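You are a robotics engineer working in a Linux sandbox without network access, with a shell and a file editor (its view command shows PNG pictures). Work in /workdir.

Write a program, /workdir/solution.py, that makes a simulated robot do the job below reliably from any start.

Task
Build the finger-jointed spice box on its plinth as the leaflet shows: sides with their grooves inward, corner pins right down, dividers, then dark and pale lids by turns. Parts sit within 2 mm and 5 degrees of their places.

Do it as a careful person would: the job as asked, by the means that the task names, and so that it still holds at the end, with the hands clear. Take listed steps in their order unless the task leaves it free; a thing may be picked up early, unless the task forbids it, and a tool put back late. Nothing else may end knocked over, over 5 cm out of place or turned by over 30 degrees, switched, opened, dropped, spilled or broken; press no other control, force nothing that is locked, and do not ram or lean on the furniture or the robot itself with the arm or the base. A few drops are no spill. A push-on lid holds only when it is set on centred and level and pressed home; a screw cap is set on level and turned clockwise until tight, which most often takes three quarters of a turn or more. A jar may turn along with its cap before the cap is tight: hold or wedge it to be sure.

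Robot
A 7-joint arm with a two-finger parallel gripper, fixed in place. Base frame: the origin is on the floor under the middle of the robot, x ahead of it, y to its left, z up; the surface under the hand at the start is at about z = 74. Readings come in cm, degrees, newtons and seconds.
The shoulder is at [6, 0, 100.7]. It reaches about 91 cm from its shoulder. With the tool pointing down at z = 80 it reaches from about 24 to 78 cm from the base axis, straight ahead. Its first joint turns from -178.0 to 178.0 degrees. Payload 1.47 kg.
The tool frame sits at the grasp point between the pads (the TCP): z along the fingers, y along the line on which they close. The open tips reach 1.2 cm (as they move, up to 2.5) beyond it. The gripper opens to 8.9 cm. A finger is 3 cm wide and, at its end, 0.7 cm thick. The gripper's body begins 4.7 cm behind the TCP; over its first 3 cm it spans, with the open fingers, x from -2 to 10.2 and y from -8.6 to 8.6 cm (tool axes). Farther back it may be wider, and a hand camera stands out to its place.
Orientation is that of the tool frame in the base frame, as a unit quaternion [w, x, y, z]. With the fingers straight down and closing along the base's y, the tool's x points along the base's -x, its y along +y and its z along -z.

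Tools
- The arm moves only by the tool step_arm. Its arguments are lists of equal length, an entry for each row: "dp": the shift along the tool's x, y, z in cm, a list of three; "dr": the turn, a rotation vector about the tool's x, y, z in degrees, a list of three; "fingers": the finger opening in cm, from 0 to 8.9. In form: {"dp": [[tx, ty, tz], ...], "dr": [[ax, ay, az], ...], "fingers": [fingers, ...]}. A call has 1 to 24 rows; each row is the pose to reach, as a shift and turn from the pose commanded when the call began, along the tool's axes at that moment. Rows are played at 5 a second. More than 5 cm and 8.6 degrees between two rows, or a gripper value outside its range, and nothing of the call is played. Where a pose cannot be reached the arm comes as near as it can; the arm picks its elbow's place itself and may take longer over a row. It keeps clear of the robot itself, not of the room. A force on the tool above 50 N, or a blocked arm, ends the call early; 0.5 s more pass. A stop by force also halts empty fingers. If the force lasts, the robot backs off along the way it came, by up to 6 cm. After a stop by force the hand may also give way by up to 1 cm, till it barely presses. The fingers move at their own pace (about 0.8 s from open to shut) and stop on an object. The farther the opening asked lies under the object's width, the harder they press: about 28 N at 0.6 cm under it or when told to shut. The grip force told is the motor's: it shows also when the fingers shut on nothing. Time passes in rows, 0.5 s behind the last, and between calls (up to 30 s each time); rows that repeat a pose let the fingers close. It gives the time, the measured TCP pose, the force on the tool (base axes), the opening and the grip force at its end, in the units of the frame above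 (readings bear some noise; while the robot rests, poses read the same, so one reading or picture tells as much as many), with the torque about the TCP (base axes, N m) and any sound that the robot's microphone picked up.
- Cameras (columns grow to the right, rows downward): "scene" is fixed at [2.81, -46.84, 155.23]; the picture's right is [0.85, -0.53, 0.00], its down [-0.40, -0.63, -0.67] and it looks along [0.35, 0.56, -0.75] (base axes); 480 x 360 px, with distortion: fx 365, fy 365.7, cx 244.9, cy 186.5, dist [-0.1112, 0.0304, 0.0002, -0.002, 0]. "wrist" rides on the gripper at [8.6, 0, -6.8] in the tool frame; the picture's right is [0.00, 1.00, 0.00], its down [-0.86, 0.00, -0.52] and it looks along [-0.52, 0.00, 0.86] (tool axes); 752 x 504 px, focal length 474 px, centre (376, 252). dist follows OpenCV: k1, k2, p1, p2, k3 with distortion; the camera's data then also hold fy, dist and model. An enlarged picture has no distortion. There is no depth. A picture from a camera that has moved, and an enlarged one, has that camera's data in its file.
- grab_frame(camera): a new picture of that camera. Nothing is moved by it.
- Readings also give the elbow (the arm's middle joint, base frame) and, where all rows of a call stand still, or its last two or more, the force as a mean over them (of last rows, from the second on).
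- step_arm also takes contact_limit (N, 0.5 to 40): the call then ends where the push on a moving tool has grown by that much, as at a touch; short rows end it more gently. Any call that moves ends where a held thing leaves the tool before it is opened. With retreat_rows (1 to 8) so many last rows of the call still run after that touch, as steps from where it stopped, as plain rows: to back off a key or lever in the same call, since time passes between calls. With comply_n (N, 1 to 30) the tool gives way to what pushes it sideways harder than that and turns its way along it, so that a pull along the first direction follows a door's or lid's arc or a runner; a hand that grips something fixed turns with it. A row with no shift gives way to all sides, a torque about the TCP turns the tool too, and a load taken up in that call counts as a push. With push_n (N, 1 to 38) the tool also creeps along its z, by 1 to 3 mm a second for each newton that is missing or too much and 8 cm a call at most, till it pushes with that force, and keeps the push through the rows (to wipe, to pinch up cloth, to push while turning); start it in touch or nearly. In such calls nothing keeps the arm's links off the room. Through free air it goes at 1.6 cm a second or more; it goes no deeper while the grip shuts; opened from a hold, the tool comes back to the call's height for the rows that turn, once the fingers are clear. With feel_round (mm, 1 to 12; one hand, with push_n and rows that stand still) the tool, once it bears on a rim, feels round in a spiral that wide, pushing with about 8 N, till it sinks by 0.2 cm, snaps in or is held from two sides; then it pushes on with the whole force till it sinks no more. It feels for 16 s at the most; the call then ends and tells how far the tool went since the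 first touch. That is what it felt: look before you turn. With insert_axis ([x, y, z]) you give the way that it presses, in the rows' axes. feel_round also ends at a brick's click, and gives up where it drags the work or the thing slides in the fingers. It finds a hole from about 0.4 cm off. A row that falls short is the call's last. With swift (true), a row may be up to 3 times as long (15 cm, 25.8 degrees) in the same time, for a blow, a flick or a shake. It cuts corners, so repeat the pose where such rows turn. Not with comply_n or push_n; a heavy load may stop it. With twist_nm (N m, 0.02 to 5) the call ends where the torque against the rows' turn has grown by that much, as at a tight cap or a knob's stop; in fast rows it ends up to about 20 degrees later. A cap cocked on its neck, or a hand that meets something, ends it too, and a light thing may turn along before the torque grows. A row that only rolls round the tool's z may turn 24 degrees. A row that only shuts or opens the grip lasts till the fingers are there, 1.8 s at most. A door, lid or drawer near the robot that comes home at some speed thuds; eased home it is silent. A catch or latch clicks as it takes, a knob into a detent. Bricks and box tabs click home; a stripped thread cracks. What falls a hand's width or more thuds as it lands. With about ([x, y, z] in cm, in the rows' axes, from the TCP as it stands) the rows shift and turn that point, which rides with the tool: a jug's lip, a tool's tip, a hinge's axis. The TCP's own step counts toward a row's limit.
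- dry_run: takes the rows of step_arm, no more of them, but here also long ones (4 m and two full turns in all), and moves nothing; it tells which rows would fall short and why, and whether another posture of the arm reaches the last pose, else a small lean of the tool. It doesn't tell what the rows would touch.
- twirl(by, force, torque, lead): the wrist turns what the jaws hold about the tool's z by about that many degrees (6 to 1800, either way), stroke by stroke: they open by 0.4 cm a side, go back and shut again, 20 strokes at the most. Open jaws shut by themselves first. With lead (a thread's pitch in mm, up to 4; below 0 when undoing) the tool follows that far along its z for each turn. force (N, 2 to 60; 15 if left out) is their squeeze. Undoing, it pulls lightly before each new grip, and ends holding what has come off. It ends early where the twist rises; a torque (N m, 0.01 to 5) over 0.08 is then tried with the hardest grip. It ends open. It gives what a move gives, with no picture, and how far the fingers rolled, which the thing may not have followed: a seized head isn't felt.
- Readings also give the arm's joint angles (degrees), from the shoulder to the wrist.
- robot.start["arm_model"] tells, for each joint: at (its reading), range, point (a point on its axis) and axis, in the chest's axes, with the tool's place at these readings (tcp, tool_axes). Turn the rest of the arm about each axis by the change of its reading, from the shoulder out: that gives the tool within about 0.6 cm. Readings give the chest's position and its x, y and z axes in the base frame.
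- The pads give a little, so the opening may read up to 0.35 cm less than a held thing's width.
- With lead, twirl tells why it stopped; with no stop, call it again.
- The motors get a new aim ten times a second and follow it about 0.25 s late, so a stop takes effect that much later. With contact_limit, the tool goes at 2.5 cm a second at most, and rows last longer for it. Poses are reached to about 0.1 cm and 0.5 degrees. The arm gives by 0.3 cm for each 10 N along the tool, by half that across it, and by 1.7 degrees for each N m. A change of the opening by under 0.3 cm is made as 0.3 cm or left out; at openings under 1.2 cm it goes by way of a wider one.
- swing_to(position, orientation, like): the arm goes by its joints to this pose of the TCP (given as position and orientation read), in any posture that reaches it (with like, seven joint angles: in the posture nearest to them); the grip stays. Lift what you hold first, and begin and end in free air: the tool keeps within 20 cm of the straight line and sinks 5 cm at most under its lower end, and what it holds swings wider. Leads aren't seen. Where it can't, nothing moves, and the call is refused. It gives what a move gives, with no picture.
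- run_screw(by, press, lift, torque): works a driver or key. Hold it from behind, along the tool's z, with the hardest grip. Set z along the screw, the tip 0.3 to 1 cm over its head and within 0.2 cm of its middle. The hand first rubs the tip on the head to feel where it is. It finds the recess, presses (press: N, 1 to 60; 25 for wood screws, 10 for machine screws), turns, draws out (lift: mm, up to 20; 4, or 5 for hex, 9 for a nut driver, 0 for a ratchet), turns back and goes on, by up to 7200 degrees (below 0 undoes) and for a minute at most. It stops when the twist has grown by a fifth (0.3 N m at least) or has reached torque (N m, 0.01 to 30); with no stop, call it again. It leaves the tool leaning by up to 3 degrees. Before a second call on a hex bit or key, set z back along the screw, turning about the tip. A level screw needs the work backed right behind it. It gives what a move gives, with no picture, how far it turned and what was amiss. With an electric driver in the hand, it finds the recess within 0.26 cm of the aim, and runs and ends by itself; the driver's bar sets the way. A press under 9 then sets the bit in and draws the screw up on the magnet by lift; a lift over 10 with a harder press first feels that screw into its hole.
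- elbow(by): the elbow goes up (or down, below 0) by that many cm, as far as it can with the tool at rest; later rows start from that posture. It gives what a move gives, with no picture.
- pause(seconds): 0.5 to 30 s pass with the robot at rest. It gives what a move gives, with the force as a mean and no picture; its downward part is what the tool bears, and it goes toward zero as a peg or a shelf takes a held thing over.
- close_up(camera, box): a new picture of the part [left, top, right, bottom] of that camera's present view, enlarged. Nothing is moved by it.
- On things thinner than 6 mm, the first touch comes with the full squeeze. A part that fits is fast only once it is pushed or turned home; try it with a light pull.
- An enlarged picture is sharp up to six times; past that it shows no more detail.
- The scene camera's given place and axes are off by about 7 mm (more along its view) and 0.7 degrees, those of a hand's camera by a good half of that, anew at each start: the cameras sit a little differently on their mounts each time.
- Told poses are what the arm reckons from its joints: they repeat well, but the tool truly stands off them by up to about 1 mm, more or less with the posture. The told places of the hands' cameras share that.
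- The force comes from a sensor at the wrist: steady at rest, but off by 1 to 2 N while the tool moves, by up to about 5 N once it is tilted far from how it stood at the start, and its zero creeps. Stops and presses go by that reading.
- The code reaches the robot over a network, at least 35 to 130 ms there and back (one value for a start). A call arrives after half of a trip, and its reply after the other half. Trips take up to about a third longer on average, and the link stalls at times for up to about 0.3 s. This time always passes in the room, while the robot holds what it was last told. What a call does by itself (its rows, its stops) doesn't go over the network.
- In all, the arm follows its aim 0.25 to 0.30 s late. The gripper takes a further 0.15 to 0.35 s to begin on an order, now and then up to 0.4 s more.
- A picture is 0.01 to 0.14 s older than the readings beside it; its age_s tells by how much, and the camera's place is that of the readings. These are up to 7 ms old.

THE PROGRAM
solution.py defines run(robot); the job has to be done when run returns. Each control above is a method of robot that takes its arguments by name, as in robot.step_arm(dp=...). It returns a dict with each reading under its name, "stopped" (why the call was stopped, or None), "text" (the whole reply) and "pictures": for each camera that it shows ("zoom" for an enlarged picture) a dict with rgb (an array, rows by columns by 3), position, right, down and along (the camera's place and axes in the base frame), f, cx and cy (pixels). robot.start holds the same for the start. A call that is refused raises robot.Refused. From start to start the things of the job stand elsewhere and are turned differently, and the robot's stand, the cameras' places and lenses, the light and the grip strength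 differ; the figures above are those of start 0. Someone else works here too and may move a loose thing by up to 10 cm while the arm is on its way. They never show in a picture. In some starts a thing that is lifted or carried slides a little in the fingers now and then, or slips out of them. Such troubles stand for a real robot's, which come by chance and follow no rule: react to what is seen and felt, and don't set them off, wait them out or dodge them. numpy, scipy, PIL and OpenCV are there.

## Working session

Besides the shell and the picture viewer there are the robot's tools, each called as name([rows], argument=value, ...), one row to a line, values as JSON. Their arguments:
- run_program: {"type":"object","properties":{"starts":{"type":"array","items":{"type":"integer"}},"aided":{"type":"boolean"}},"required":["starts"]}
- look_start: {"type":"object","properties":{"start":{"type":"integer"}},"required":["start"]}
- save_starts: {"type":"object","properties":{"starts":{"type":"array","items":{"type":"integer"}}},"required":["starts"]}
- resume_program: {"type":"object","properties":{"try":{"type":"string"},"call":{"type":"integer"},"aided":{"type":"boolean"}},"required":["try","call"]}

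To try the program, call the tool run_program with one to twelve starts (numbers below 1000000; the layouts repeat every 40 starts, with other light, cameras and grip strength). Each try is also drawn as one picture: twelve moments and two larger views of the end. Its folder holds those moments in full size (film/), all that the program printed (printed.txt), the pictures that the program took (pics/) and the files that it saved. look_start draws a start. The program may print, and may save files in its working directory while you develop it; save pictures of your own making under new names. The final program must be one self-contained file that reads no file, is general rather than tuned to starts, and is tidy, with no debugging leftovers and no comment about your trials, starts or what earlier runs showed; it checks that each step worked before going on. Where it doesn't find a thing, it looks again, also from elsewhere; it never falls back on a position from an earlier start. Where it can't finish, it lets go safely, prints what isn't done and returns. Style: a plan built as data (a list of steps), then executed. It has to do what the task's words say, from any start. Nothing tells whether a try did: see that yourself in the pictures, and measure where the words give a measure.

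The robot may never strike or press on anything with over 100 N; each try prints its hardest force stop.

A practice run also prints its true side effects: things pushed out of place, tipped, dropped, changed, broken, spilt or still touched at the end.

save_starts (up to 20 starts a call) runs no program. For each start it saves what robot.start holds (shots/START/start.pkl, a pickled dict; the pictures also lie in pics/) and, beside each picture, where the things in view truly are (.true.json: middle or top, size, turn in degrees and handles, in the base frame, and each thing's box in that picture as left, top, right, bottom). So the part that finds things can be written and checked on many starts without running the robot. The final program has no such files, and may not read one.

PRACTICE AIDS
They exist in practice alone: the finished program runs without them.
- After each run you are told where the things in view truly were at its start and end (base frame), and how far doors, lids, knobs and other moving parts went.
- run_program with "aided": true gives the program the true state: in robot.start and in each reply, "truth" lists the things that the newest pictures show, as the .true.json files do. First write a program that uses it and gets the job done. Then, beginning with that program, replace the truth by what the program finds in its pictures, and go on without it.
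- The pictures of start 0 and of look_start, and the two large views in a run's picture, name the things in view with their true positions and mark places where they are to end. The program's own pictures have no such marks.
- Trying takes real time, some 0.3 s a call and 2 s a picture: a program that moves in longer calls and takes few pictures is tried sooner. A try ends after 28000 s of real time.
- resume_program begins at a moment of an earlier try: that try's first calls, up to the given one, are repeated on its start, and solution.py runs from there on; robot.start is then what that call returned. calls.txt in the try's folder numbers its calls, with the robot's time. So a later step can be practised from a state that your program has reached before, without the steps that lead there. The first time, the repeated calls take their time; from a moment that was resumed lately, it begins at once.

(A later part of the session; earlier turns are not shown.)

View /workdir/pics/w0.png

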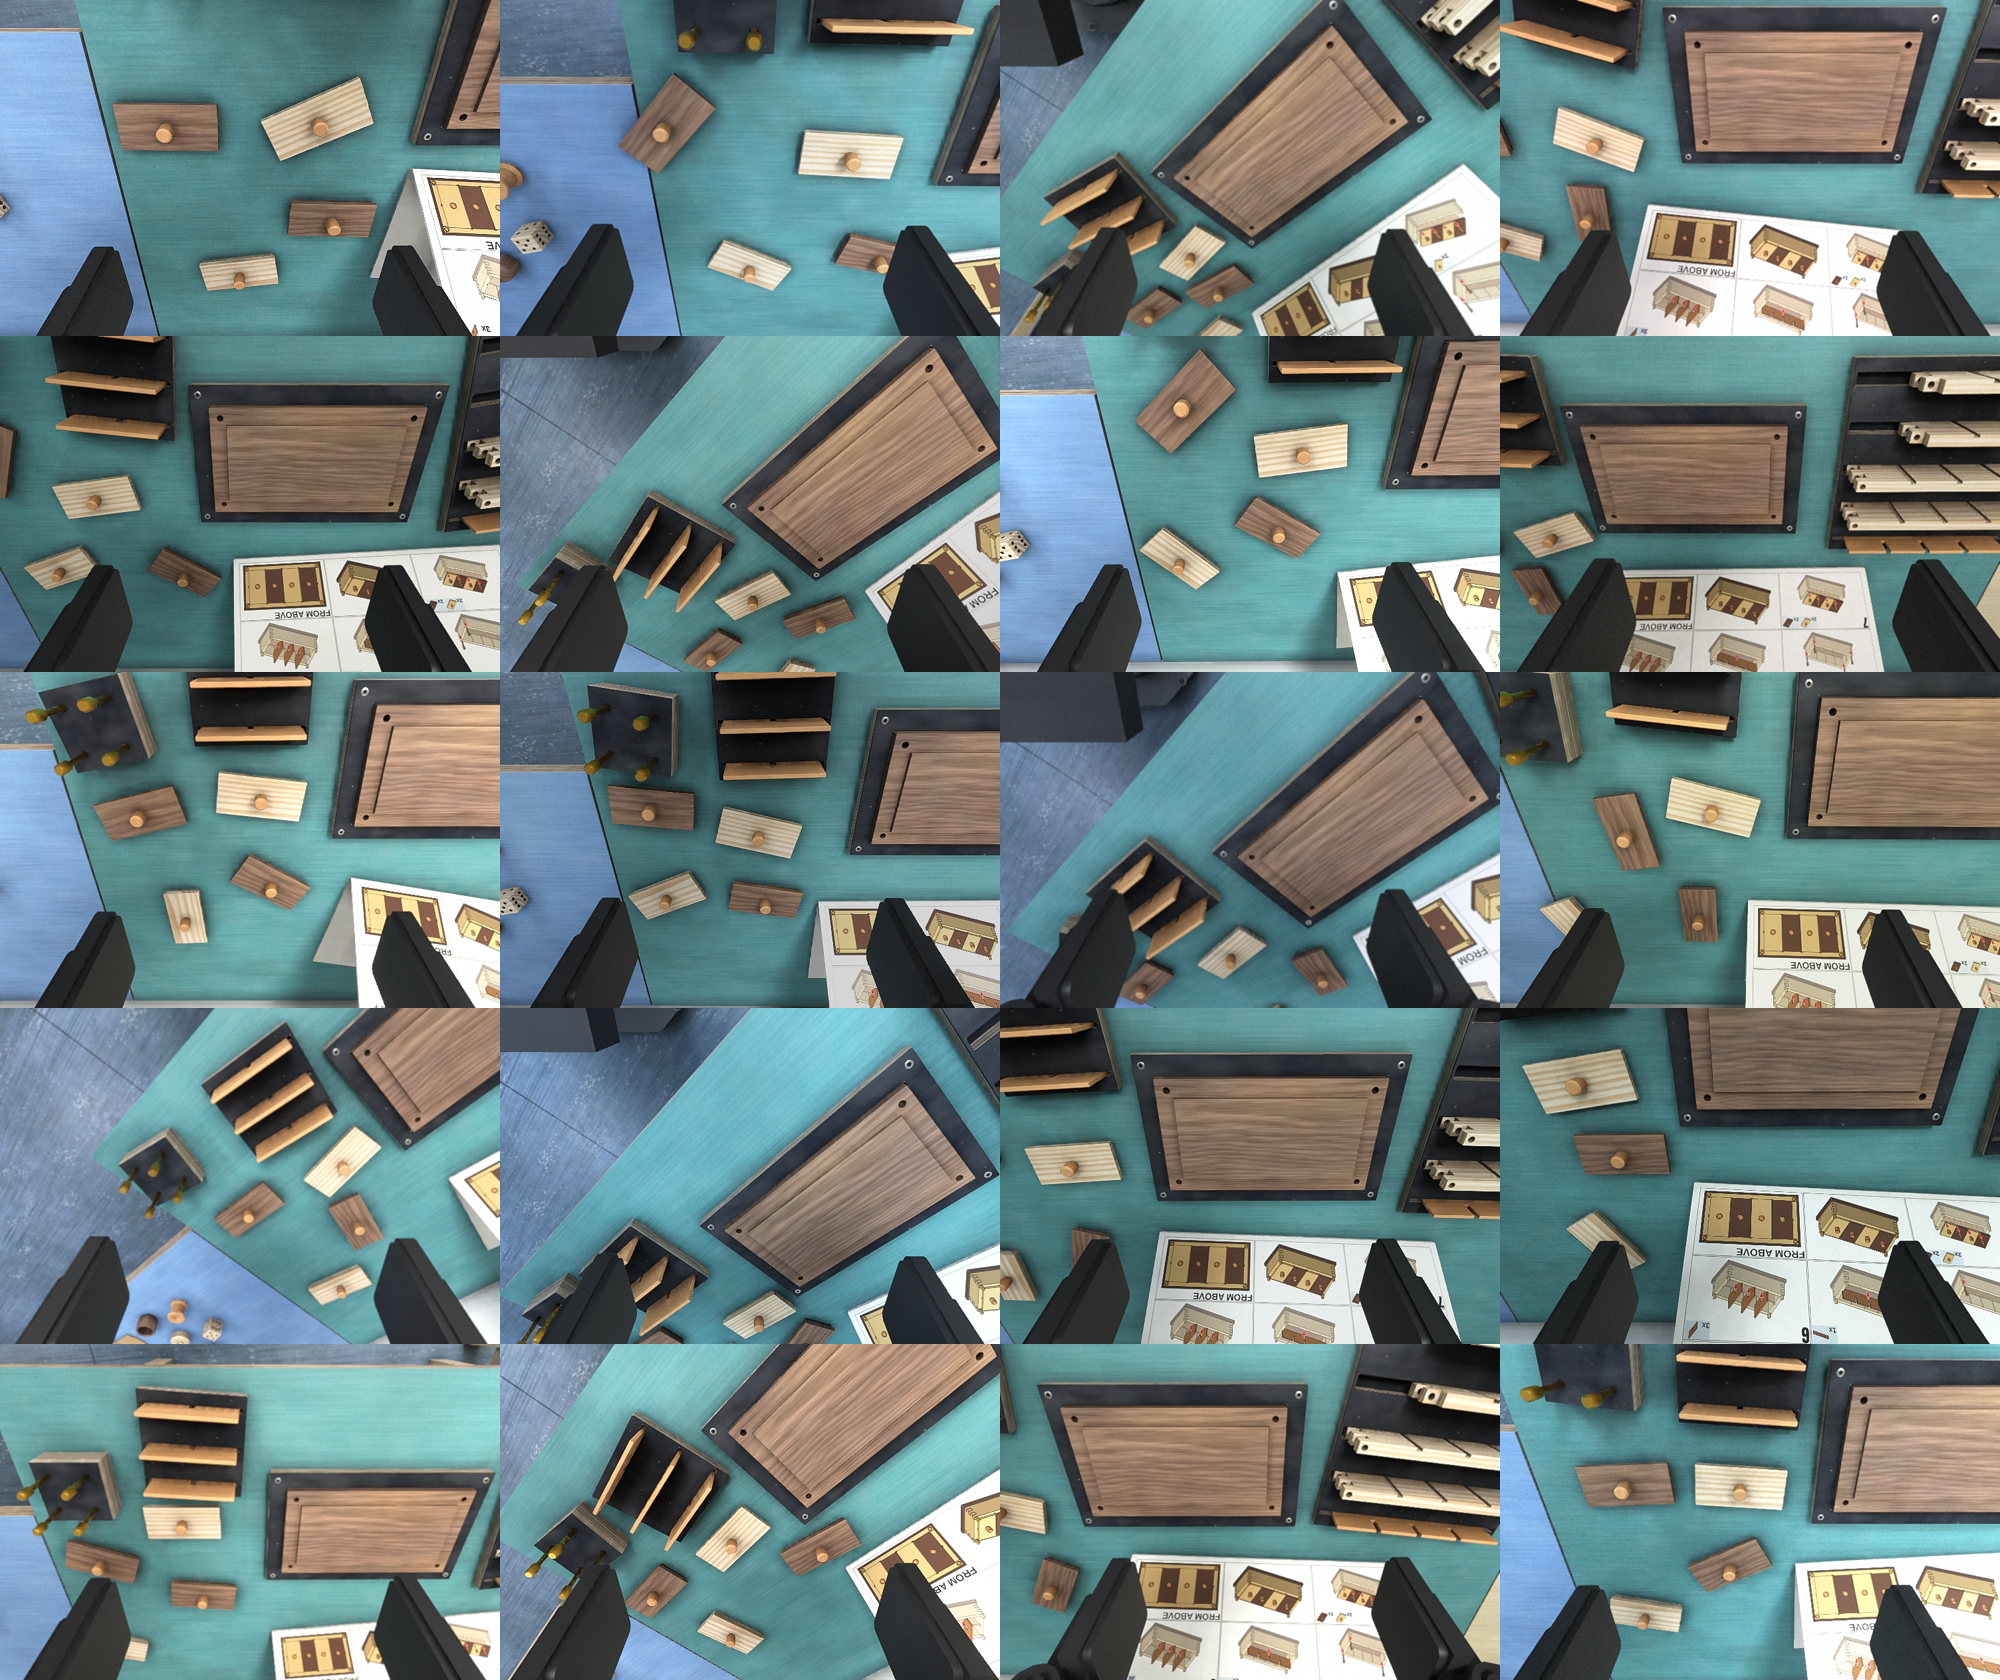

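```bash
cd /workdir; cat > base.py <<'E'
import numpy as np, pickle, math, time
from scipy.spatial.transform import Rotation as Rot
def q2R(q): return Rot.from_quat([q[1],q[2],q[3],q[0]]).as_matrix()
def R2q(R):
    q=Rot.from_matrix(R).as_quat(); return [q[3],q[0],q[1],q[2]]
def down(yaw,pitch=0.0):
    # yaw: heading of the way the camera looks; pitch>0 tips the fingers toward that heading
    R=np.array([[-1,0,0],[0,1,0],[0,0,-1.]])
    return Rot.from_euler('z',yaw,degrees=True).as_matrix()@Rot.from_euler('y',-pitch,degrees=True).as_matrix()@R
class Arm:
    def __init__(s,robot):
        s.r=robot; s.last=robot.start; s.f=robot.start['width']; s.f=min(s.f,8.9); s.n=0; s.log=[]
    @property
    def p(s): return np.array(s.last['position'])
    @property
    def R(s): return q2R(s.last['orientation'])
    def go(s,p,R=None,f=None,step=4.5,ang=8,hold=0,**kw):
        p=np.array(p,float); R=s.R if R is None else R
        if f is not None: s.f=f
        while True:
            dp=s.R.T@(p-s.p); dr=Rot.from_matrix(s.R.T@R).as_rotvec(degrees=True)
            n=max(1,math.ceil(np.linalg.norm(dp)/step),math.ceil(np.linalg.norm(dr)/ang))
            m=min(n,24-hold)
            fr=[(i+1)/n for i in range(m)]; fr+= [fr[-1]]*hold
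            s.last=s.r.step_arm(dp=[list(dp*a) for a in fr],dr=[list(dr*a) for a in fr],fingers=[s.f]*len(fr),**kw)
            if m==n or s.last['stopped']: return s.last
    def pic(s,name,cam='wrist',box=None):
        r=s.r.grab_frame(camera=cam) if box is None else s.r.close_up(camera=cam,box=box)
        pickle.dump(r,open(name+'.pkl','wb'))
        return r
E
cat base.py > solution.py; cat >> solution.py <<'E'
def run(robot):
    a=Arm(robot)
    print(robot.start.get('truth'))
    r=a.go([48,14,104],down(-7,35)); print(r['text']); print(r.keys(), r['pictures'].keys())
    r=a.pic('leaf'); print(r['text']); print(r.keys())
    for i,b in enumerate([[0,0,376,252],[376,0,752,252],[0,200,376,452],[376,200,752,452]]):
        r=a.pic('leafz%d'%i,box=b); print(r['text']); print({k:(v if k!='rgb' else v.shape) for k,v in r['pictures']['zoom'].items()})
    r=a.go([40,15.3,92],down(0,-15)); print(r['text'])
    a.pic('plinth')
    r=a.go([40,47.5,96],down(0,0)); print(r['text'])
    a.pic('rack')
    r=a.go([30,47.5,90],down(0,20)); print(r['text'])
    a.pic('rack2')
    r=a.go([42,47.5,100],down(0,0))
    r=a.go([42,38,92],down(90,0)); print(r['text'])
    a.pic('rack3')
    r=a.go([42,20,100],down(0,0))
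    r=a.go([30,-8,90],down(-16,0)); print(r['text'])
    a.pic('cross')
    r=a.go([30,-25,92],down(0,0)); print(r['text'])
    a.pic('pins')
E
```

```text
(no output)
```

run_program(starts=[3], aided=true)

```text
start 3: the program ran to its end; ended at 22 s after 20 calls; force stops 0; side effects: none; picture: runs/004_start3/film.png
truly, at the start (base frame, cm): long finger-jointed side middle [43.0, 47.5, 77.4], turned 89.0 degrees; short finger-jointed side middle [31.6, 47.7, 77.4], turned 89.0 degrees; long finger-jointed side middle [48.7, 47.4, 77.4], turned 89.0 degrees; short finger-jointed side middle [37.3, 47.6, 77.4], turned 89.0 degrees; long divider middle [54.2, 47.3, 76.7], turned -91.0 degrees; cross divider middle [26.0, -6.8, 77.1], turned -106.0 degrees; cross divider middle [30.6, -8.1, 77.1], turned -106.0 degrees; cross divider middle [35.2, -9.4, 77.1], turned -106.0 degrees; brass corner pin middle [28.3, -28.6, 78.8], turned -77.0 degrees; walnut bay lid middle [60.8, -14.7, 75.6], turned -6.0 degrees; pine bay lid middle [48.1, -10.4, 75.6], turned -114.0 degrees; walnut bay lid middle [47.5, -28.2, 75.6], turned 89.0 degrees; pine bay lid middle [65.9, -29.7, 75.6], turned -114.0 degrees; walnut plinth middle [41.8, 15.3, 75.8], turned -90.0 degrees; small slotted board middle [30.6, -8.1, 74.9], turned -106.0 degrees; leaflet middle [71.3, 13.7, 87.3], turned -97.0 degrees
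truly, at the end (base frame, cm): long finger-jointed side middle [43.0, 47.5, 77.4], turned 89.0 degrees; short finger-jointed side middle [31.6, 47.7, 77.4], turned 89.0 degrees; long finger-jointed side middle [48.7, 47.4, 77.4], turned 89.0 degrees; short finger-jointed side middle [37.3, 47.6, 77.4], turned 89.0 degrees; long divider middle [54.2, 47.3, 76.7], turned -91.0 degrees; cross divider middle [26.0, -6.8, 77.1], turned -106.0 degrees; cross divider middle [30.6, -8.1, 77.1], turned -106.0 degrees; cross divider middle [35.2, -9.4, 77.1], turned -106.0 degrees; brass corner pin middle [27.2, -23.9, 78.8], turned -77.0 degrees; brass corner pin middle [31.8, -22.8, 78.8], turned -77.0 degrees; brass corner pin middle [28.3, -28.6, 78.8], turned -77.0 degrees; brass corner pin middle [33.0, -27.4, 78.8], turned -77.0 degrees; walnut bay lid middle [60.8, -14.7, 75.6], turned -6.0 degrees; pine bay lid middle [48.1, -10.4, 75.6], turned -114.0 degrees; walnut bay lid middle [47.5, -28.2, 75.6], turned 89.0 degrees; pine bay lid middle [65.9, -29.7, 75.6], turned -114.0 degrees
, -0.2, 69.8, -156.3]
elbow: [9.91, -1.7, 130.19]
joints allow a turn about the tool's z of: [330.0, -70.0]
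chest position: [-0.01, 0.01, 100.7]
chest axes: [[1.0, 0.0, -0.0001], [0.0, 1.0, 0.0], [0.0001, 0.0, 1.0]]
t: 7.2
position: [39.97, 47.47, 95.97]
orientation: [0.001, 0.0, 1.0, 0.0]
contact_force: [0.1, 0.0, -0.2]
wrist_torque: [-0.01, 0.03, 0.01]
width: 8.87
grip_force: 0.0
joint angles: [85.3, 27.2, -39.2, 88.3, 17.7, 70.8, -136.7]
elbow: [10.71, 16.71, 124.9]
joints allow a turn about the tool's z of: [330.0, -40.0]
chest position: [-0.02, 0.01, 100.7]
chest axes: [[1.0, 0.0, 0.0], [0.0, 1.0, 0.0], [0.0, 0.0, 1.0]]
t: 9.2
position: [30.02, 47.59, 90.02]
orientation: [0.172, 0.0, 0.985, 0.001]
contact_force: [-0.5, -0.2, 0.2]
wrist_torque: [0.03, -0.08, 0.04]
width: 8.87
grip_force: 0.0
joint angles: [113.5, 16.5, -47.0, 117.6, -9.2, 43.8, -105.3]
elbow: [4.81, 12.3, 127.79]
joints allow a turn about the tool's z of: [110.0, -70.0]
chest position: [-0.02, 0.01, 100.7]
chest axes: [[1.0, 0.0, 0.0], [0.0, 1.0, 0.0], [0.0, 0.0, 1.0]]
t: 14.6
position: [41.9, 38.21, 92.24]
orientation: [0.001, -0.689, 0.725, -0.001]
contact_force: [0.1, -0.2, 0.3]
wrist_torque: [0.03, 0.0, 0.02]
width: 8.87
grip_force: 0.1
joint angles: [-10.6, 90.9, 114.4, 102.3, -85.7, 114.0, -174.8]
elbow: [35.71, -0.69, 102.38]
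out of reach, approached as far as the arm can: row 12 (row 12: joint 7 at its end (1 is at the shoulder); short by 0.3 cm and 2.0 degrees)
joints allow a turn about the tool's z of: [350.0, 0.0]
chest position: [-0.02, 0.01, 100.7]
chest axes: [[1.0, 0.0, 0.0], [0.0, 1.0, 0.0], [0.0, 0.0, 1.0]]
t: 20.5
position: [29.81, -7.98, 89.96]
orientation: [0.0, 0.141, 0.99, -0.001]
contact_force: [-0.3, -0.4, 0.4]
wrist_torque: [0.07, -0.03, -0.01]
width: 8.87
grip_force: 0.0
joint angles: [-116.4, 99.5, 123.0, 155.9, -63.0, 111.8, -121.9]
elbow: [-3.11, -28.33, 98.69]
joints allow a turn about the tool's z of: [340.0, -60.0]
chest position: [-0.03, 0.01, 100.7]
chest axes: [[1.0, -0.0001, 0.0001], [0.0001, 1.0, 0.0], [-0.0001, 0.0, 1.0]]
t: 22.1
position: [30.04, -25.05, 92.12]
orientation: [0.001, 0.001, 1.0, 0.003]
contact_force: [0.2, -0.1, 0.4]
wrist_torque: [0.01, 0.03, 0.01]
width: 8.87
grip_force: 0.0
joint angles: [-125.0, 100.3, 121.8, 137.1, -72.5, 118.8, -166.2]
elbow: [-7.2, -26.61, 98.2]
joints allow a turn about the tool's z of: [360.0, -10.0]
chest position: [-0.02, 0.01, 100.7]
chest axes: [[1.0, -0.0001, 0.0], [0.0001, 1.0, 0.0], [0.0, 0.0, 1.0]]
```

```bash
cd /workdir; ls -R runs/004_start3; head -c 7000 runs/004_start3/printed.txt; cat runs/004_start3/calls.txt
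```

```text
runs/004_start3:
calls.txt
cross.pkl
film
film.png
leaf.pkl
leafz0.pkl
leafz1.pkl
leafz2.pkl
leafz3.pkl
pics
pins.pkl
plinth.pkl
printed.txt
rack.pkl
rack2.pkl
rack3.pkl
solution.py

runs/004_start3/film:
00_0s.png
01_0s.png
02_7s.png
03_7s.png
04_7s.png
05_15s.png
06_15s.png
07_20s.png
08_20s.png
09_20s.png
10_22s.png
11_22s.png

runs/004_start3/pics:
000_scene.json
000_scene.png
000_wrist.json
000_wrist.png
002_wrist.json
002_wrist.png
003_zoom.json
003_zoom.png
004_zoom.json
004_zoom.png
005_zoom.json
005_zoom.png
006_zoom.json
006_zoom.png
008_wrist.json
008_wrist.png
011_wrist.json
011_wrist.png
013_wrist.json
013_wrist.png
017_wrist.json
017_wrist.png
021_wrist.json
021_wrist.png
023_wrist.json
023_wrist.png
[{'name': 'long finger-jointed side', 'centre': [43.0, 47.5, 77.4], 'size': [24.3, 1.4, 6.0], 'yaw': 89.0, 'tilt': 0, 'foot_top_z': [74.4, 80.4]}, {'name': 'short finger-jointed side', 'centre': [31.6, 47.7, 77.4], 'size': [13.2, 1.4, 6.0], 'yaw': 89.0, 'tilt': 0, 'foot_top_z': [74.4, 80.4]}, {'name': 'long finger-jointed side', 'centre': [48.7, 47.4, 77.4], 'size': [24.3, 1.4, 6.0], 'yaw': 89.0, 'tilt': 0, 'foot_top_z': [74.4, 80.4]}, {'name': 'short finger-jointed side', 'centre': [37.3, 47.6, 77.4], 'size': [13.2, 1.4, 6.0], 'yaw': 89.0, 'tilt': 0, 'foot_top_z': [74.4, 80.4]}, {'name': 'long divider', 'centre': [54.2, 47.3, 76.7], 'size': [22.1, 0.5, 4.7], 'yaw': -91.0, 'tilt': 0, 'foot_top_z': [74.4, 79.1]}, {'name': 'cross divider', 'centre': [26.0, -6.8, 77.1], 'size': [11.0, 0.5, 5.5], 'yaw': -106.0, 'tilt': 0, 'foot_top_z': [74.4, 79.9]}, {'name': 'cross divider', 'centre': [30.6, -8.1, 77.1], 'size': [11.0, 0.5, 5.5], 'yaw': -106.0, 'tilt': 0, 'foot_top_z': [74.4, 79.9]}, {'name': 'cross divider', 'centre': [35.2, -9.4, 77.1], 'size': [11.0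, 0.5, 5.5], 'yaw': -106.0, 'tilt': 0, 'foot_top_z': [74.4, 79.9]}, {'name': 'brass corner pin', 'centre': [28.3, -28.6, 78.8], 'size': [1.1, 1.1, 8.5], 'yaw': -77.0, 'tilt': 0, 'foot_top_z': [74.6, 83.1]}, {'name': 'walnut bay lid', 'centre': [60.8, -14.7, 75.6], 'size': [10.8, 5.4, 3.3], 'yaw': -6.0, 'tilt': 0, 'foot_top_z': [74.0, 77.3]}, {'name': 'pine bay lid', 'centre': [48.1, -10.4, 75.6], 'size': [10.8, 5.4, 3.3], 'yaw': -114.0, 'tilt': 0, 'foot_top_z': [74.0, 77.3]}, {'name': 'walnut bay lid', 'centre': [47.5, -28.2, 75.6], 'size': [10.8, 5.4, 3.3], 'yaw': 89.0, 'tilt': 0, 'foot_top_z': [74.0, 77.3]}, {'name': 'pine bay lid', 'centre': [65.9, -29.7, 75.6], 'size': [10.8, 5.4, 3.3], 'yaw': -114.0, 'tilt': 0, 'foot_top_z': [74.0, 77.3]}, {'name': 'walnut plinth', 'centre': [41.8, 15.3, 75.8], 'size': [25.5, 14.4, 1.9], 'yaw': -90.0, 'tilt': 0, 'foot_top_z': [74.9, 76.8]}, {'name': 'small slotted board', 'centre': [30.6, -8.1, 74.9], 'size': [12.8, 13.2, 1.8], 'yaw': -106.0, 'tilt': 0, 'foot_top_z': [74.0, 75.8]}, {'name': 'leaflet', 'centre': [71.3, 13.7, 87.3], 'size': [42.0, 19.3, 26.5], 'yaw': -97.0, 'tilt': 0, 'foot_top_z': [74.0, 100.5]}]
t: 1.6
position: [48.04, 14.0, 104.07]
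orientation: [0.299, 0.058, 0.952, -0.017]
contact_force: [-1.3, -0.1, 0.4]
wrist_torque: [0.0, -0.17, 0.07]
width: 8.87
grip_force: 0.1
joint angles: [56.5, -30.6, -27.5, 140.4, -48.3, 46.8, -116.3]
elbow: [2.0, -10.4, 128.3]
joints allow a turn about the tool's z of: [330.0, -70.0]
chest position: [-0.02, 0.01, 100.7]
chest axes: [[1.0, 0.0, 0.0], [0.0, 1.0, 0.0], [0.0, 0.0, 1.0]]
dict_keys(['stopped', 'text', 't', 'position', 'orientation', 'contact_force', 'wrist_torque', 'width', 'grip_force', 'joint angles', 'elbow', "joints allow a turn about the tool's z of", 'chest position', 'chest axes', 'truth', 'pictures']) dict_keys([])
taken
dict_keys(['stopped', 'text', 'taken', 'truth', 'pictures'])
2.00 times; it has an f, cx and cy of its own
{'position': array([ 37.15,  15.39, 104.53]), 'right': array([0.1194, 0.9928, 0.0038]), 'down': array([ 0.4009, -0.0517,  0.9147]), 'along': array([ 0.9084, -0.1077, -0.4043]), 'f': 947.3, 'cx': 752.0, 'cy': 504.0, 'age_s': 0.03, 'rgb': (504, 752, 3)}
2.00 times; it has an f, cx and cy of its own
{'position': array([ 37.15,  15.38, 104.54]), 'right': array([0.1194, 0.9928, 0.0042]), 'down': array([ 0.4004, -0.052 ,  0.9149]), 'along': array([ 0.9086, -0.1075, -0.4037]), 'f': 947.3, 'cx': 0.0, 'cy': 504.0, 'age_s': 0.024, 'rgb': (504, 752, 3)}
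2.00 times; it has an f, cx and cy of its own
{'position': array([ 37.15,  15.37, 104.53]), 'right': array([0.1194, 0.9928, 0.0043]), 'down': array([ 0.4003, -0.0521,  0.9149]), 'along': array([ 0.9086, -0.1075, -0.4037]), 'f': 947.3, 'cx': 752.0, 'cy': 104.0, 'age_s': 0.05, 'rgb': (504, 752, 3)}
2.00 times; it has an f, cx and cy of its own
{'position': array([ 37.15,  15.37, 104.52]), 'right': array([0.1194, 0.9928, 0.0044]), 'down': array([ 0.4003, -0.0522,  0.9149]), 'along': array([ 0.9086, -0.1075, -0.4036]), 'f': 947.3, 'cx': 0.0, 'cy': 104.0, 'age_s': 0.054, 'rgb': (504, 752, 3)}
t: 4.0
position: [40.08, 15.25, 91.97]
orientation: [-0.129, 0.001, 0.992, -0.001]
contact_force: [0.7, 0.1, 0.3]
wrist_torque: [-0.02, 0.08, 0.0]
width: 8.87
grip_force: 0.0
joint angles: [75.9, -7.4, -53.3, 128.2, -0.2, 69.8, -156.3]
elbow: [9.91, -1.7, 130.19]
joints allow a turn about the tool's z of: [330.0, -70.0]
chest position: [-0.01, 0.01, 100.7]
chest axes: [[1.0, 0.0, -0.0001], [0.0, 1.0, 0.0], [0.0001, 0.0, 1.0]]
t: 7.2
position: [39.97, 47.47, 95.97]
orientation: [0.001, 0.0, 1.0, 0.0]
contact_force: [0.1, 0.0, -0.2]
wrist_torque: [-0.01, 0.03, 0.01]
width: 8.87
grip_force: 0.0
joint angles: [85.3, 27.2, -39.2, 88.3, 17.7, 70.8, -136.7]
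elbow: [10.71, 16.71, 124.9]
joints allow a turn about the tool's z of: [330.0, -40.0]
chest position: [-0.02, 0.01, 100.7]
chest axes: [[1.0, 0.0, 0.0], [0.0, 1.0, 0.0], [0.0, 0.0, 1.0]]
t: 9.2
position: [30.02, 47.59, 90.02]
orientation: [0.172, 0.0, 0.985, 0.001]
contact_force: [-0.5, -0.2, 0.2]
wrist_torque: [0.03, -0.08, 0.04]
width: 8.87
grip_force: 0.0
joint angles: [113.5, 16.5, -47.0, 117.6, -9.2, 43.8, -105.3]
elbow: [4.81, 12.3, 127.79]
joints allow a turn about the tool's z of: [110.0, -70.0]
chest position: [-0.02, 0.01, 100.7]
chest axes: [[1.0, 0.0, 0.0], [0.0, 1.0, 0.0], [0.0, 0.0, 1.0]]
t: 14.6
position: [41.9, 38.21, 92.24]
orientation: [0.001, -0.689, 0.725, -0.001]
contact_force: [0.1, -0.2, 0.3]
wrist_torque: [0.03, 0.0, 0.02]
width: 8.87
grip_force: 0.1
joint angles: [-10.6, 90.9, 114.4, 102.3, -85.7, 114.0, -174.8]
elbow: [35.71, -0.69, 102.38]
out of reach, approached as far as the arm can: row 12 (row 12: joint 7 at its end (1 is at the shoulder); short by 0.3 cm and 2.0 degrees)
joints allow a turn about the tool's z of: [350.0, 0.0]
chest position: [-0.02, 0.01, 100.7]
chest axes: [[1.0, 0.0, 0.0], [0.0, 1.0, 0.0], [0.0, 0.0, 1.0]]
t: 20.5
position: [29.81, -7.98, 89.96]
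orientation: [0.0, 0.141, 0.99, -0.001]
contact_force: [-0.3, -0.4, 0.4]
wrist_torque: [0.07, -0.03, -0.01]
width: 8.87
grip_force: 0.0
joint angles: [-116.4, 99.5, 123.0, 155.9, -63.0, 111.8, -121.9]
elbow: [-3.11, -28.33, 98.69]
joints allow a turn about the tool's z of: [340.0, -60.0]
chest position: [-0.03, 0.01, 100.7]
chest axes: [[1.0, -0.0001, 0.0001], [0.0001, 1.0, 0.0], [-0.0001, 0.0, 1.0]]
t: 22.1
position: [30.04, -25.05, 92.12]
orientation: [0.001, 0.001, 1.0, 0.003]
contact_force: [0.2, -0.1, 0.4]
wrist_torque: [0.01, 0.03, 0.01]
width: 8.87
grip_force: 0.0
joint angles: [-125.0, 100.3, 121.8, 137.1, -72.5, 118.8, -166.2]
elbow: [-7.2, -26.61, 98.2]
joints allow a turn about the tool's z of: [360.0, -10.0]
chest position: [-0.02, 0.01, 100.7]
chest axes: [[1.0, -0.0001, 0.0], [0.0001, 1.0, 0.0], [0.0, 0.0, 1.0]]
1 1.6 s step_arm
2 1.7 s grab_frame
3 1.8 s close_up
4 1.8 s close_up
5 1.9 s close_up
6 1.9 s close_up
7 4.0 s step_arm
8 4.0 s grab_frame
9 7.2 s step_arm
10 7.2 s grab_frame
11 9.2 s step_arm
12 9.2 s grab_frame
13 10.7 s step_arm
14 14.6 s step_arm
15 14.6 s grab_frame
16 18.3 s step_arm
17 20.5 s step_arm
18 20.5 s grab_frame
19 22.1 s step_arm
20 22.1 s grab_frame
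```

```bash
cd /workdir; cat > mont.py <<'E'
import sys
from PIL import Image
def mont(out,files,cols=2,scale=1.0):
    ims=[Image.open(f).convert('RGB') for f in files]
    w=int(max(i.width for i in ims)*scale);h=int(max(i.height for i in ims)*scale)
    rows=(len(ims)+cols-1)//cols
    M=Image.new('RGB',(w*cols,h*rows))
    for k,i in enumerate(ims): M.paste(i.resize((int(i.width*scale),int(i.height*scale)),Image.LANCZOS),((k%cols)*w,(k//cols)*h))
    M.save(out)
if __name__=='__main__':
    mont(sys.argv[1],sys.argv[4:],int(sys.argv[2]),float(sys.argv[3]))
E
P=runs/004_start3/pics; python3 mont.py pics/a.png 2 1 $P/003_zoom.png $P/004_zoom.png $P/005_zoom.png $P/006_zoom.png; python3 mont.py pics/b.png 2 1 $P/008_wrist.png $P/011_wrist.png $P/013_wrist.png $P/017_wrist.png $P/021_wrist.png $P/023_wrist.png
```

```text
(no output)
```

View /workdir/pics/a.png

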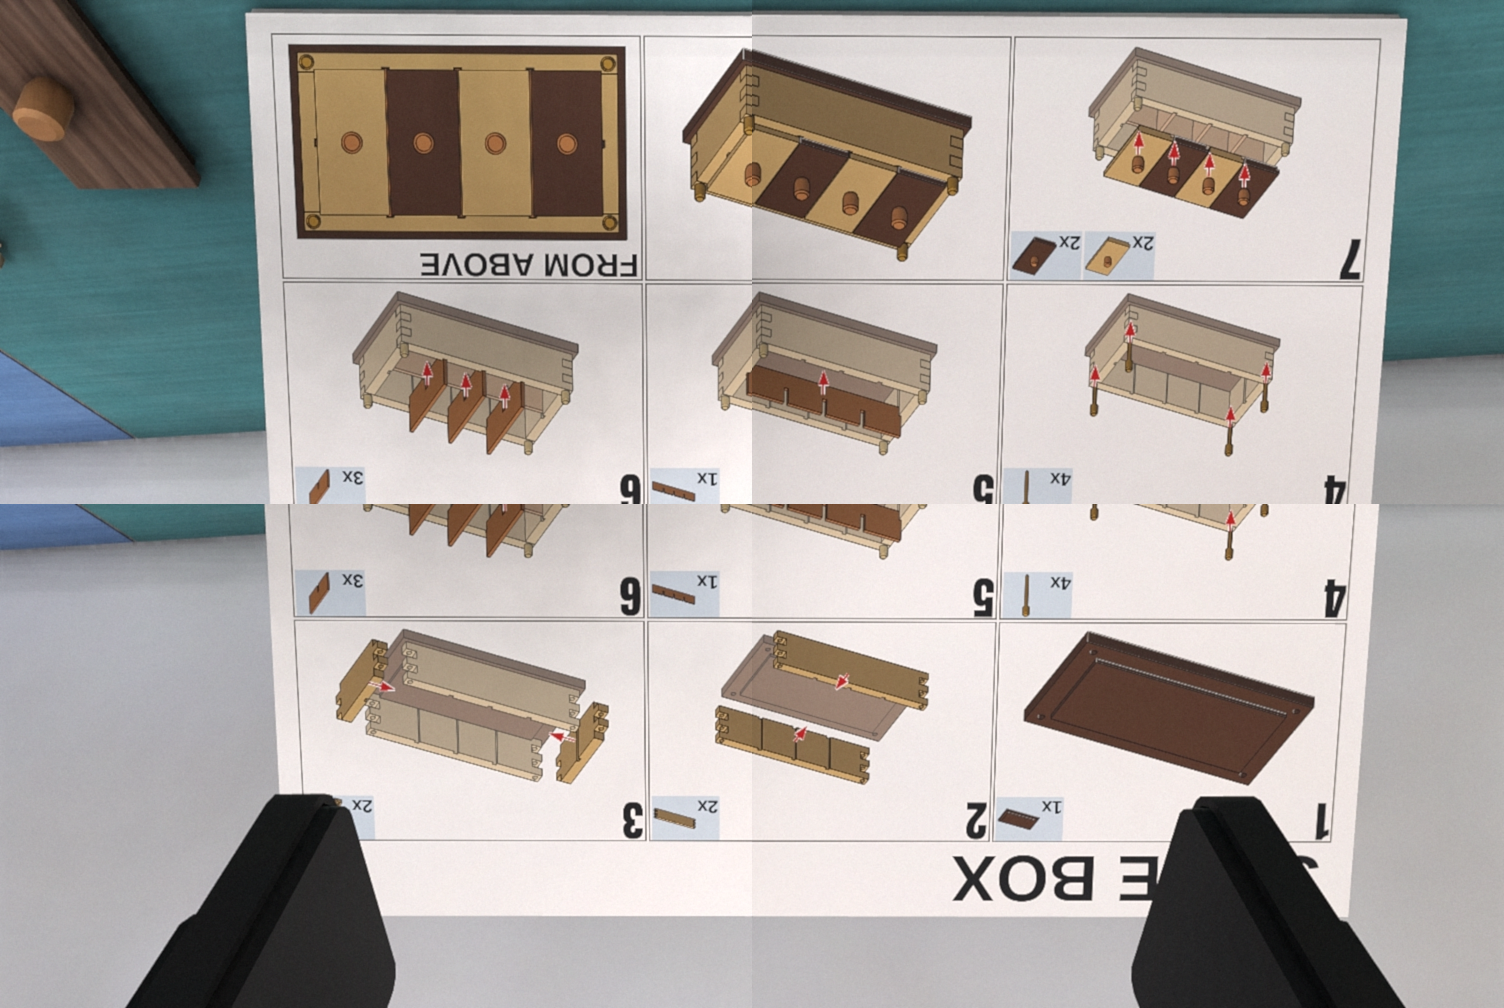

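View /workdir/pics/b.png

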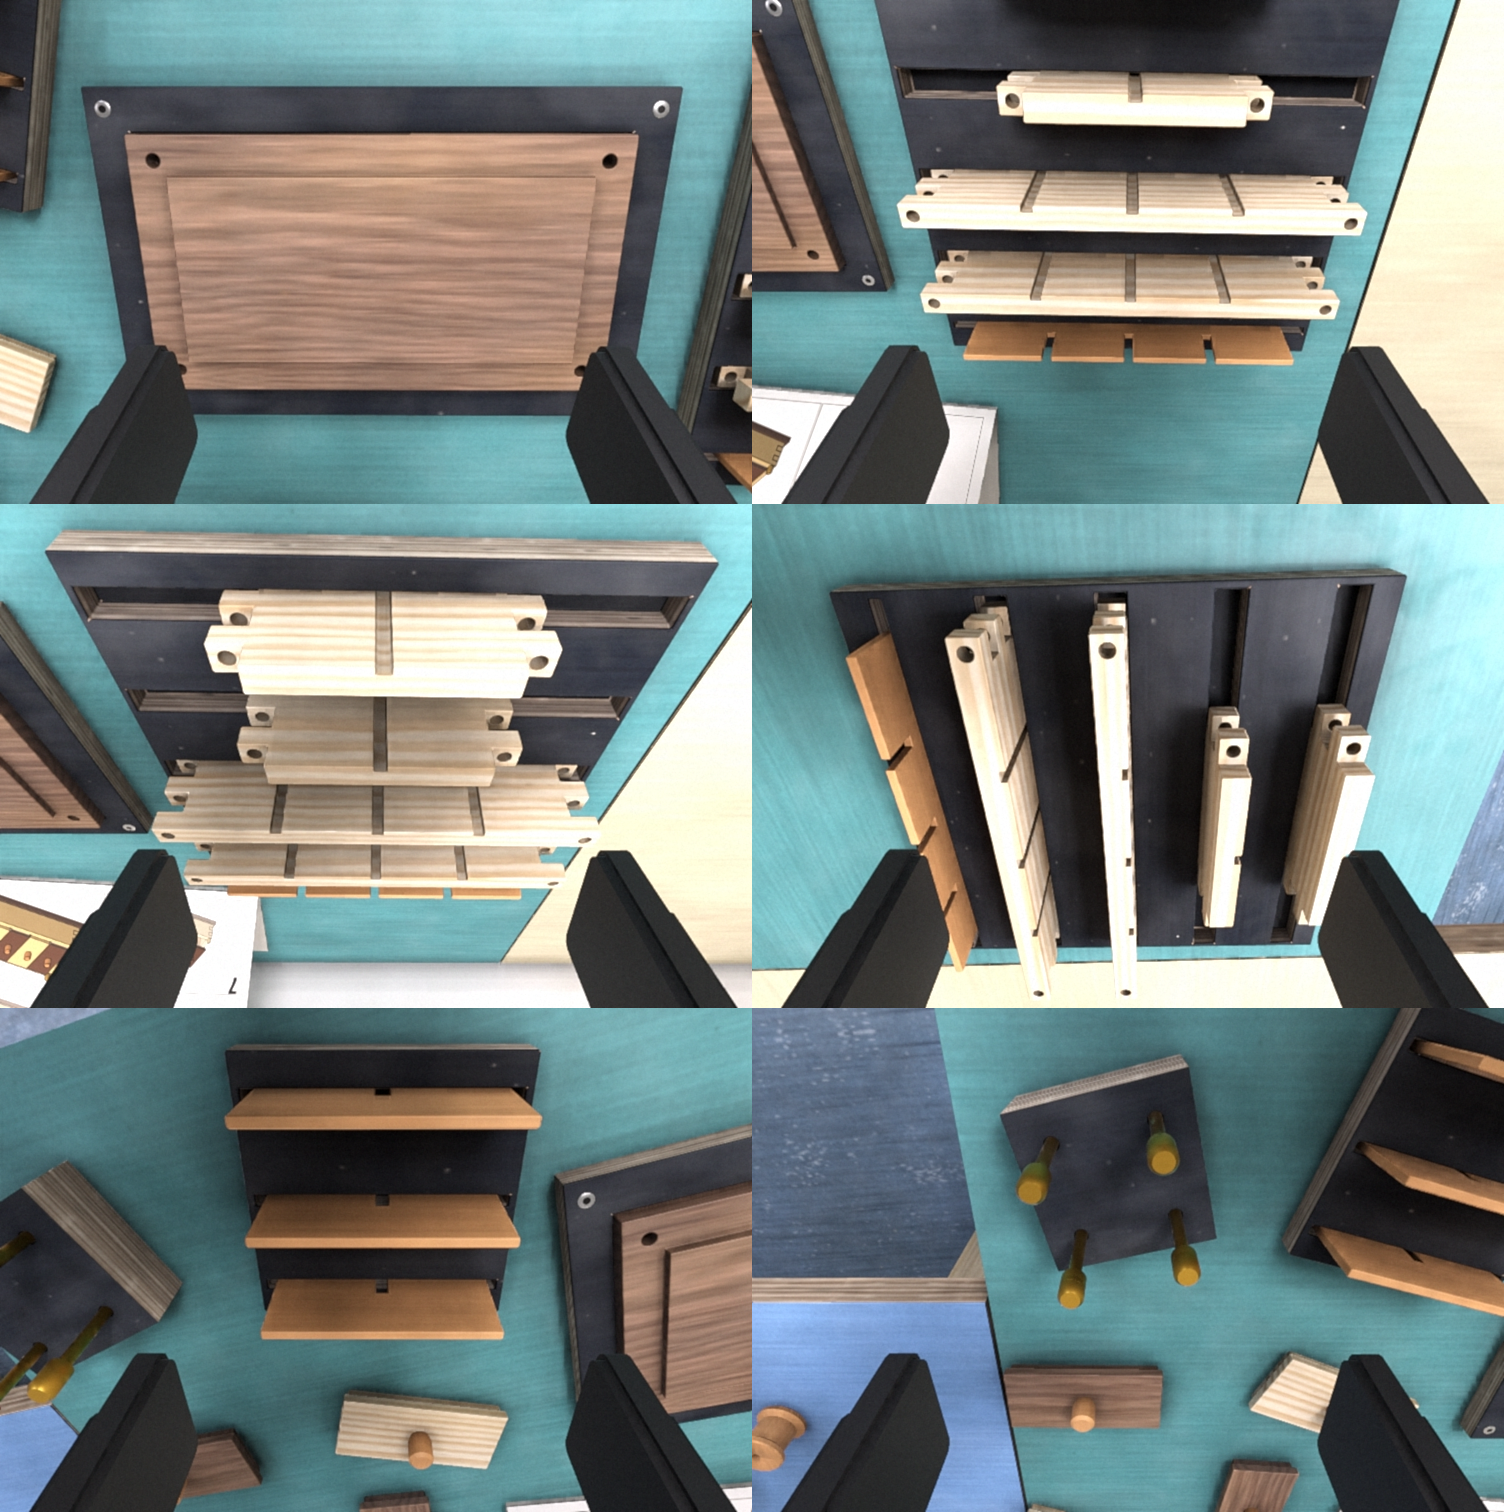

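```bash
cd /workdir; cat > base.py <<'E'
import numpy as np, pickle, math, time
from scipy.spatial.transform import Rotation as Rot
def q2R(q): return Rot.from_quat([q[1],q[2],q[3],q[0]]).as_matrix()
def R2q(R):
    q=Rot.from_matrix(R).as_quat(); return [q[3],q[0],q[1],q[2]]
def down(yaw,pitch=0.0,roll=0.0):
    R=np.array([[-1,0,0],[0,1,0],[0,0,-1.]])
    return Rot.from_euler('ZYX',[yaw,-pitch,roll],degrees=True).as_matrix()@R
def unit(a): return np.array([math.cos(math.radians(a)),math.sin(math.radians(a)),0])
class Arm:
    def __init__(s,robot):
        s.r=robot; s.last=robot.start; s.f=min(robot.start['width'],8.9); s.cp=s.p; s.cR=s.R
        s.yaw=0.0; s.pitch=0.; s.roll=0.
    @property
    def p(s): return np.array(s.last['position'])
    @property
    def R(s): return q2R(s.last['orientation'])
    def rows(s,poses,**kw):
        for i in range(0,len(poses),24):
            c=poses[i:i+24]
            s.last=s.r.step_arm(dp=[list(s.cR.T@(p-s.cp)) for p,R,f in c],dr=[list(Rot.from_matrix(s.cR.T@R).as_rotvec(degrees=True)) for p,R,f in c],fingers=[f for p,R,f in c],**kw)
            s.cp,s.cR=c[-1][0],c[-1][1]
            if s.last['stopped']:
                print('STOP',s.last['text']); s.cp,s.cR=s.p,s.R; break
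            if 'out of reach' in s.last['text']: print(s.last['text'])
        return s.last
    def go(s,p,yaw=None,pitch=0,roll=0,f=None,step=4.5,ang=8,hold=0,**kw):
        p=np.array(p,float); yaw=s.yaw if yaw is None else yaw
        if f is not None: s.f=f
        a0=np.array([s.yaw,s.pitch,s.roll]); a1=np.array([yaw,pitch,roll])
        n=max(1,math.ceil(np.linalg.norm(p-s.cp)/step),math.ceil(np.abs(a1-a0).sum()/ang))
        fr=[(i+1)/n for i in range(n)]+[1]*hold
        s.yaw,s.pitch,s.roll=a1
        r=s.rows([(s.cp+(p-s.cp)*t,down(*(a0+(a1-a0)*t)),s.f) for t in fr],**kw)
        print('go',p.round(2),a1.round(1),'err',(s.p-p).round(2),Rot.from_matrix(s.R@down(*a1).T).as_rotvec(degrees=True).round(2),'w',r['width'],r['grip_force'],'F',r['contact_force'],'q',r['joint angles'],'t',r['t'])
        return r
    def swing(s,p,yaw,pitch=0):
        phi=math.degrees(math.atan2(p[1],p[0]-6)); q7=(phi-yaw)%360-180
        s.last=s.r.swing_to(position=list(p),orientation=R2q(down(yaw,pitch)),like=[phi,0,0,110,0,70,q7])
        s.cp=np.array(p,float); s.cR=down(yaw,pitch); s.yaw,s.pitch,s.roll=yaw,pitch,0
        print('swing',s.last['text'])
    def grip(s,f):
        s.f=f; r=s.rows([(s.cp,s.cR,f)]); print('grip',f,r['width'],r['grip_force'],r['contact_force'],r['t']); return r
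    def pic(s,name,cam='wrist',box=None):
        r=s.r.grab_frame(camera=cam) if box is None else s.r.close_up(camera=cam,box=[float(b) for b in box])
        r['state']={k:v for k,v in s.last.items() if k!='pictures'}
        pickle.dump(r,open(name+'.pkl','wb'))
        return r
    def zoom(s,name,cam,P,z):
        c=s.r.start['pictures'][cam] if cam=='scene' else None
        if c is None:
            o=s.p+s.R@[8.6,0,-6.8]; Rc=np.array([s.R@[0,1,0],s.R@[-.856,0,-.517],s.R@[-.517,0,.856]]); f,cx,cy,W,H=473.6,376,252,752,504
        else:
            o=c['position'];Rc=np.array([c['right'],c['down'],c['along']]); f,cx,cy,W,H=c['f'],c['cx'],c['cy'],480,360
        v=Rc@(np.array(P)-o); u=np.array([cx+f*v[0]/v[2],cy+f*v[1]/v[2]]); h=np.array([W,H])/z/2
        u=np.clip(u,h,np.array([W,H])-h)
        return s.pic(name,cam,[*(u-h),*(u+h)])
E
cat base.py > solution.py; cat >> solution.py <<'E'
def run(robot):
    a=Arm(robot)
    T=robot.start['truth']
    def th(n): return [t for t in T if n in t['name']]
    show=np.array([27,-14,108.])
    def present(name,off,z,yaw,pitch=0,roll=0):
        a.go(show,yaw,pitch,roll,hold=2)
        a.zoom(name,'scene',a.p+a.R@[0,0,off],z)
    # pin
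    c=np.array(th('pin')[3]['centre']); 
    a.swing([c[0],c[1],100],180)
    a.go([c[0],c[1],88],f=2.4,hold=3); a.pic('pin_above')
    a.go([c[0],c[1],84.1],step=1.5); a.pic('pin_pre'); a.grip(0); a.pic('pin_grip')
    a.go([c[0],c[1],92],step=1.5,hold=2); a.pic('pin_held'); a.zoom('pin_heldz','wrist',a.p+a.R@[0,0,7],3)
    a.go([c[0],c[1],108])
    present('pin_show',4,4,238,-35)
    a.zoom('pin_show2','scene',a.p+a.R@[0,0,8],6)
    a.go([c[0],c[1],108],180);a.go([c[0],c[1],92],hold=2); a.go([c[0],c[1],84.2],step=1,contact_limit=6); a.grip(2.4); a.go([c[0],c[1],100])
    # cross divider
    t=th('cross')[2]; c=np.array(t['centre']); y=t['yaw']%360
    a.go([c[0],c[1],88],y,f=2.0,hold=3); a.pic('cd_above')
    a.go([c[0],c[1],80.0],step=1.5); a.grip(0); a.go([c[0],c[1],92],step=1.5,hold=2); a.pic('cd_held')
    a.go([c[0],c[1],108]); present('cd_show',3,3.5,328,0,35); 
    a.go([c[0],c[1],108],y);a.go([c[0],c[1],83],hold=2); a.go([c[0],c[1],80.05],step=1,contact_limit=6); a.grip(2.0); a.go([c[0],c[1],100])
    # lid
    t=th('pine')[0]; c=np.array(t['centre']); y=t['yaw']%360
    a.go([c[0],c[1],86],y,f=4.0,hold=3); a.pic('lid_above')
    a.go([c[0],c[1],78.0],step=1.5); a.grip(0); a.go([c[0],c[1],88],step=1.5,hold=2); a.pic('lid_held')
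    a.go([c[0],c[1],108]); present('lid_show',3,3.5,328,0,50); present('lid_show2',3,3.5,328,0,75); present('lid_show3',3,4.5,238,-50,0)
    a.go([c[0],c[1],108],y);a.go([c[0],c[1],81],hold=2); a.go([c[0],c[1],77.9],step=1,contact_limit=6); a.grip(4.0); a.go([c[0],c[1],100])
    # short side
    t=th('short')[1]; c=np.array(t['centre']); y=t['yaw']+180
    a.go([c[0],c[1],100],y,f=3.0)
    a.go([c[0],c[1],88],y,hold=3); a.pic('ss_above')
    a.go([c[0],c[1],80.4],step=1.5); a.grip(0); a.go([c[0],c[1],92],step=1.5,hold=2); a.pic('ss_held')
    a.go([c[0],c[1],108]); a.go([45,10,108]); present('ss_show',3,3,328,0,40); a.zoom('ss_show2','scene',a.p+a.R@[5.5,0,3],6)
    a.go([45,10,108],y);a.go([c[0],c[1],108],y);a.go([c[0],c[1],83],hold=2); a.go([c[0],c[1],80.4],step=1,contact_limit=6); a.grip(3.0); a.go([c[0],c[1],100])
    # long divider
    t=th('long div')[0]; c=np.array(t['centre']); y=t['yaw']%360
    a.go([c[0],c[1],88],y,f=2.0,hold=3); a.pic('ld_above')
    a.go([c[0],c[1],79.5],step=1.5); a.grip(0); a.go([c[0],c[1],92],step=1.5,hold=2); a.pic('ld_held')
    a.go([c[0],c[1],108]); a.go([45,10,108]); present('ld_show',3,2,328,0,40); a.zoom('ld_show2','scene',a.p+a.R@[8,0,3],5)
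    a.go([45,10,108],y);a.go([c[0],c[1],108],y);a.go([c[0],c[1],83],hold=2); a.go([c[0],c[1],79.5],step=1,contact_limit=6); a.grip(2.0); a.go([c[0],c[1],100])
E
python3 - <<'E'
import pickle,numpy as np,cv2
from PIL import Image, ImageDraw
M=Image.new('RGB',(8*250,5*168))
for s in range(40):
    d=pickle.load(open(f'shots/{s}/start.pkl','rb'))
    im=Image.fromarray(d['pictures']['wrist']['rgb']).crop((152,200,752,504)).resize((250,168),Image.LANCZOS)
    ImageDraw.Draw(im).text((2,2),str(s),fill='yellow')
    M.paste(im,((s%8)*250,(s//8)*168))
M.save('pics/a.png')
E
```

```text
(no output)
```

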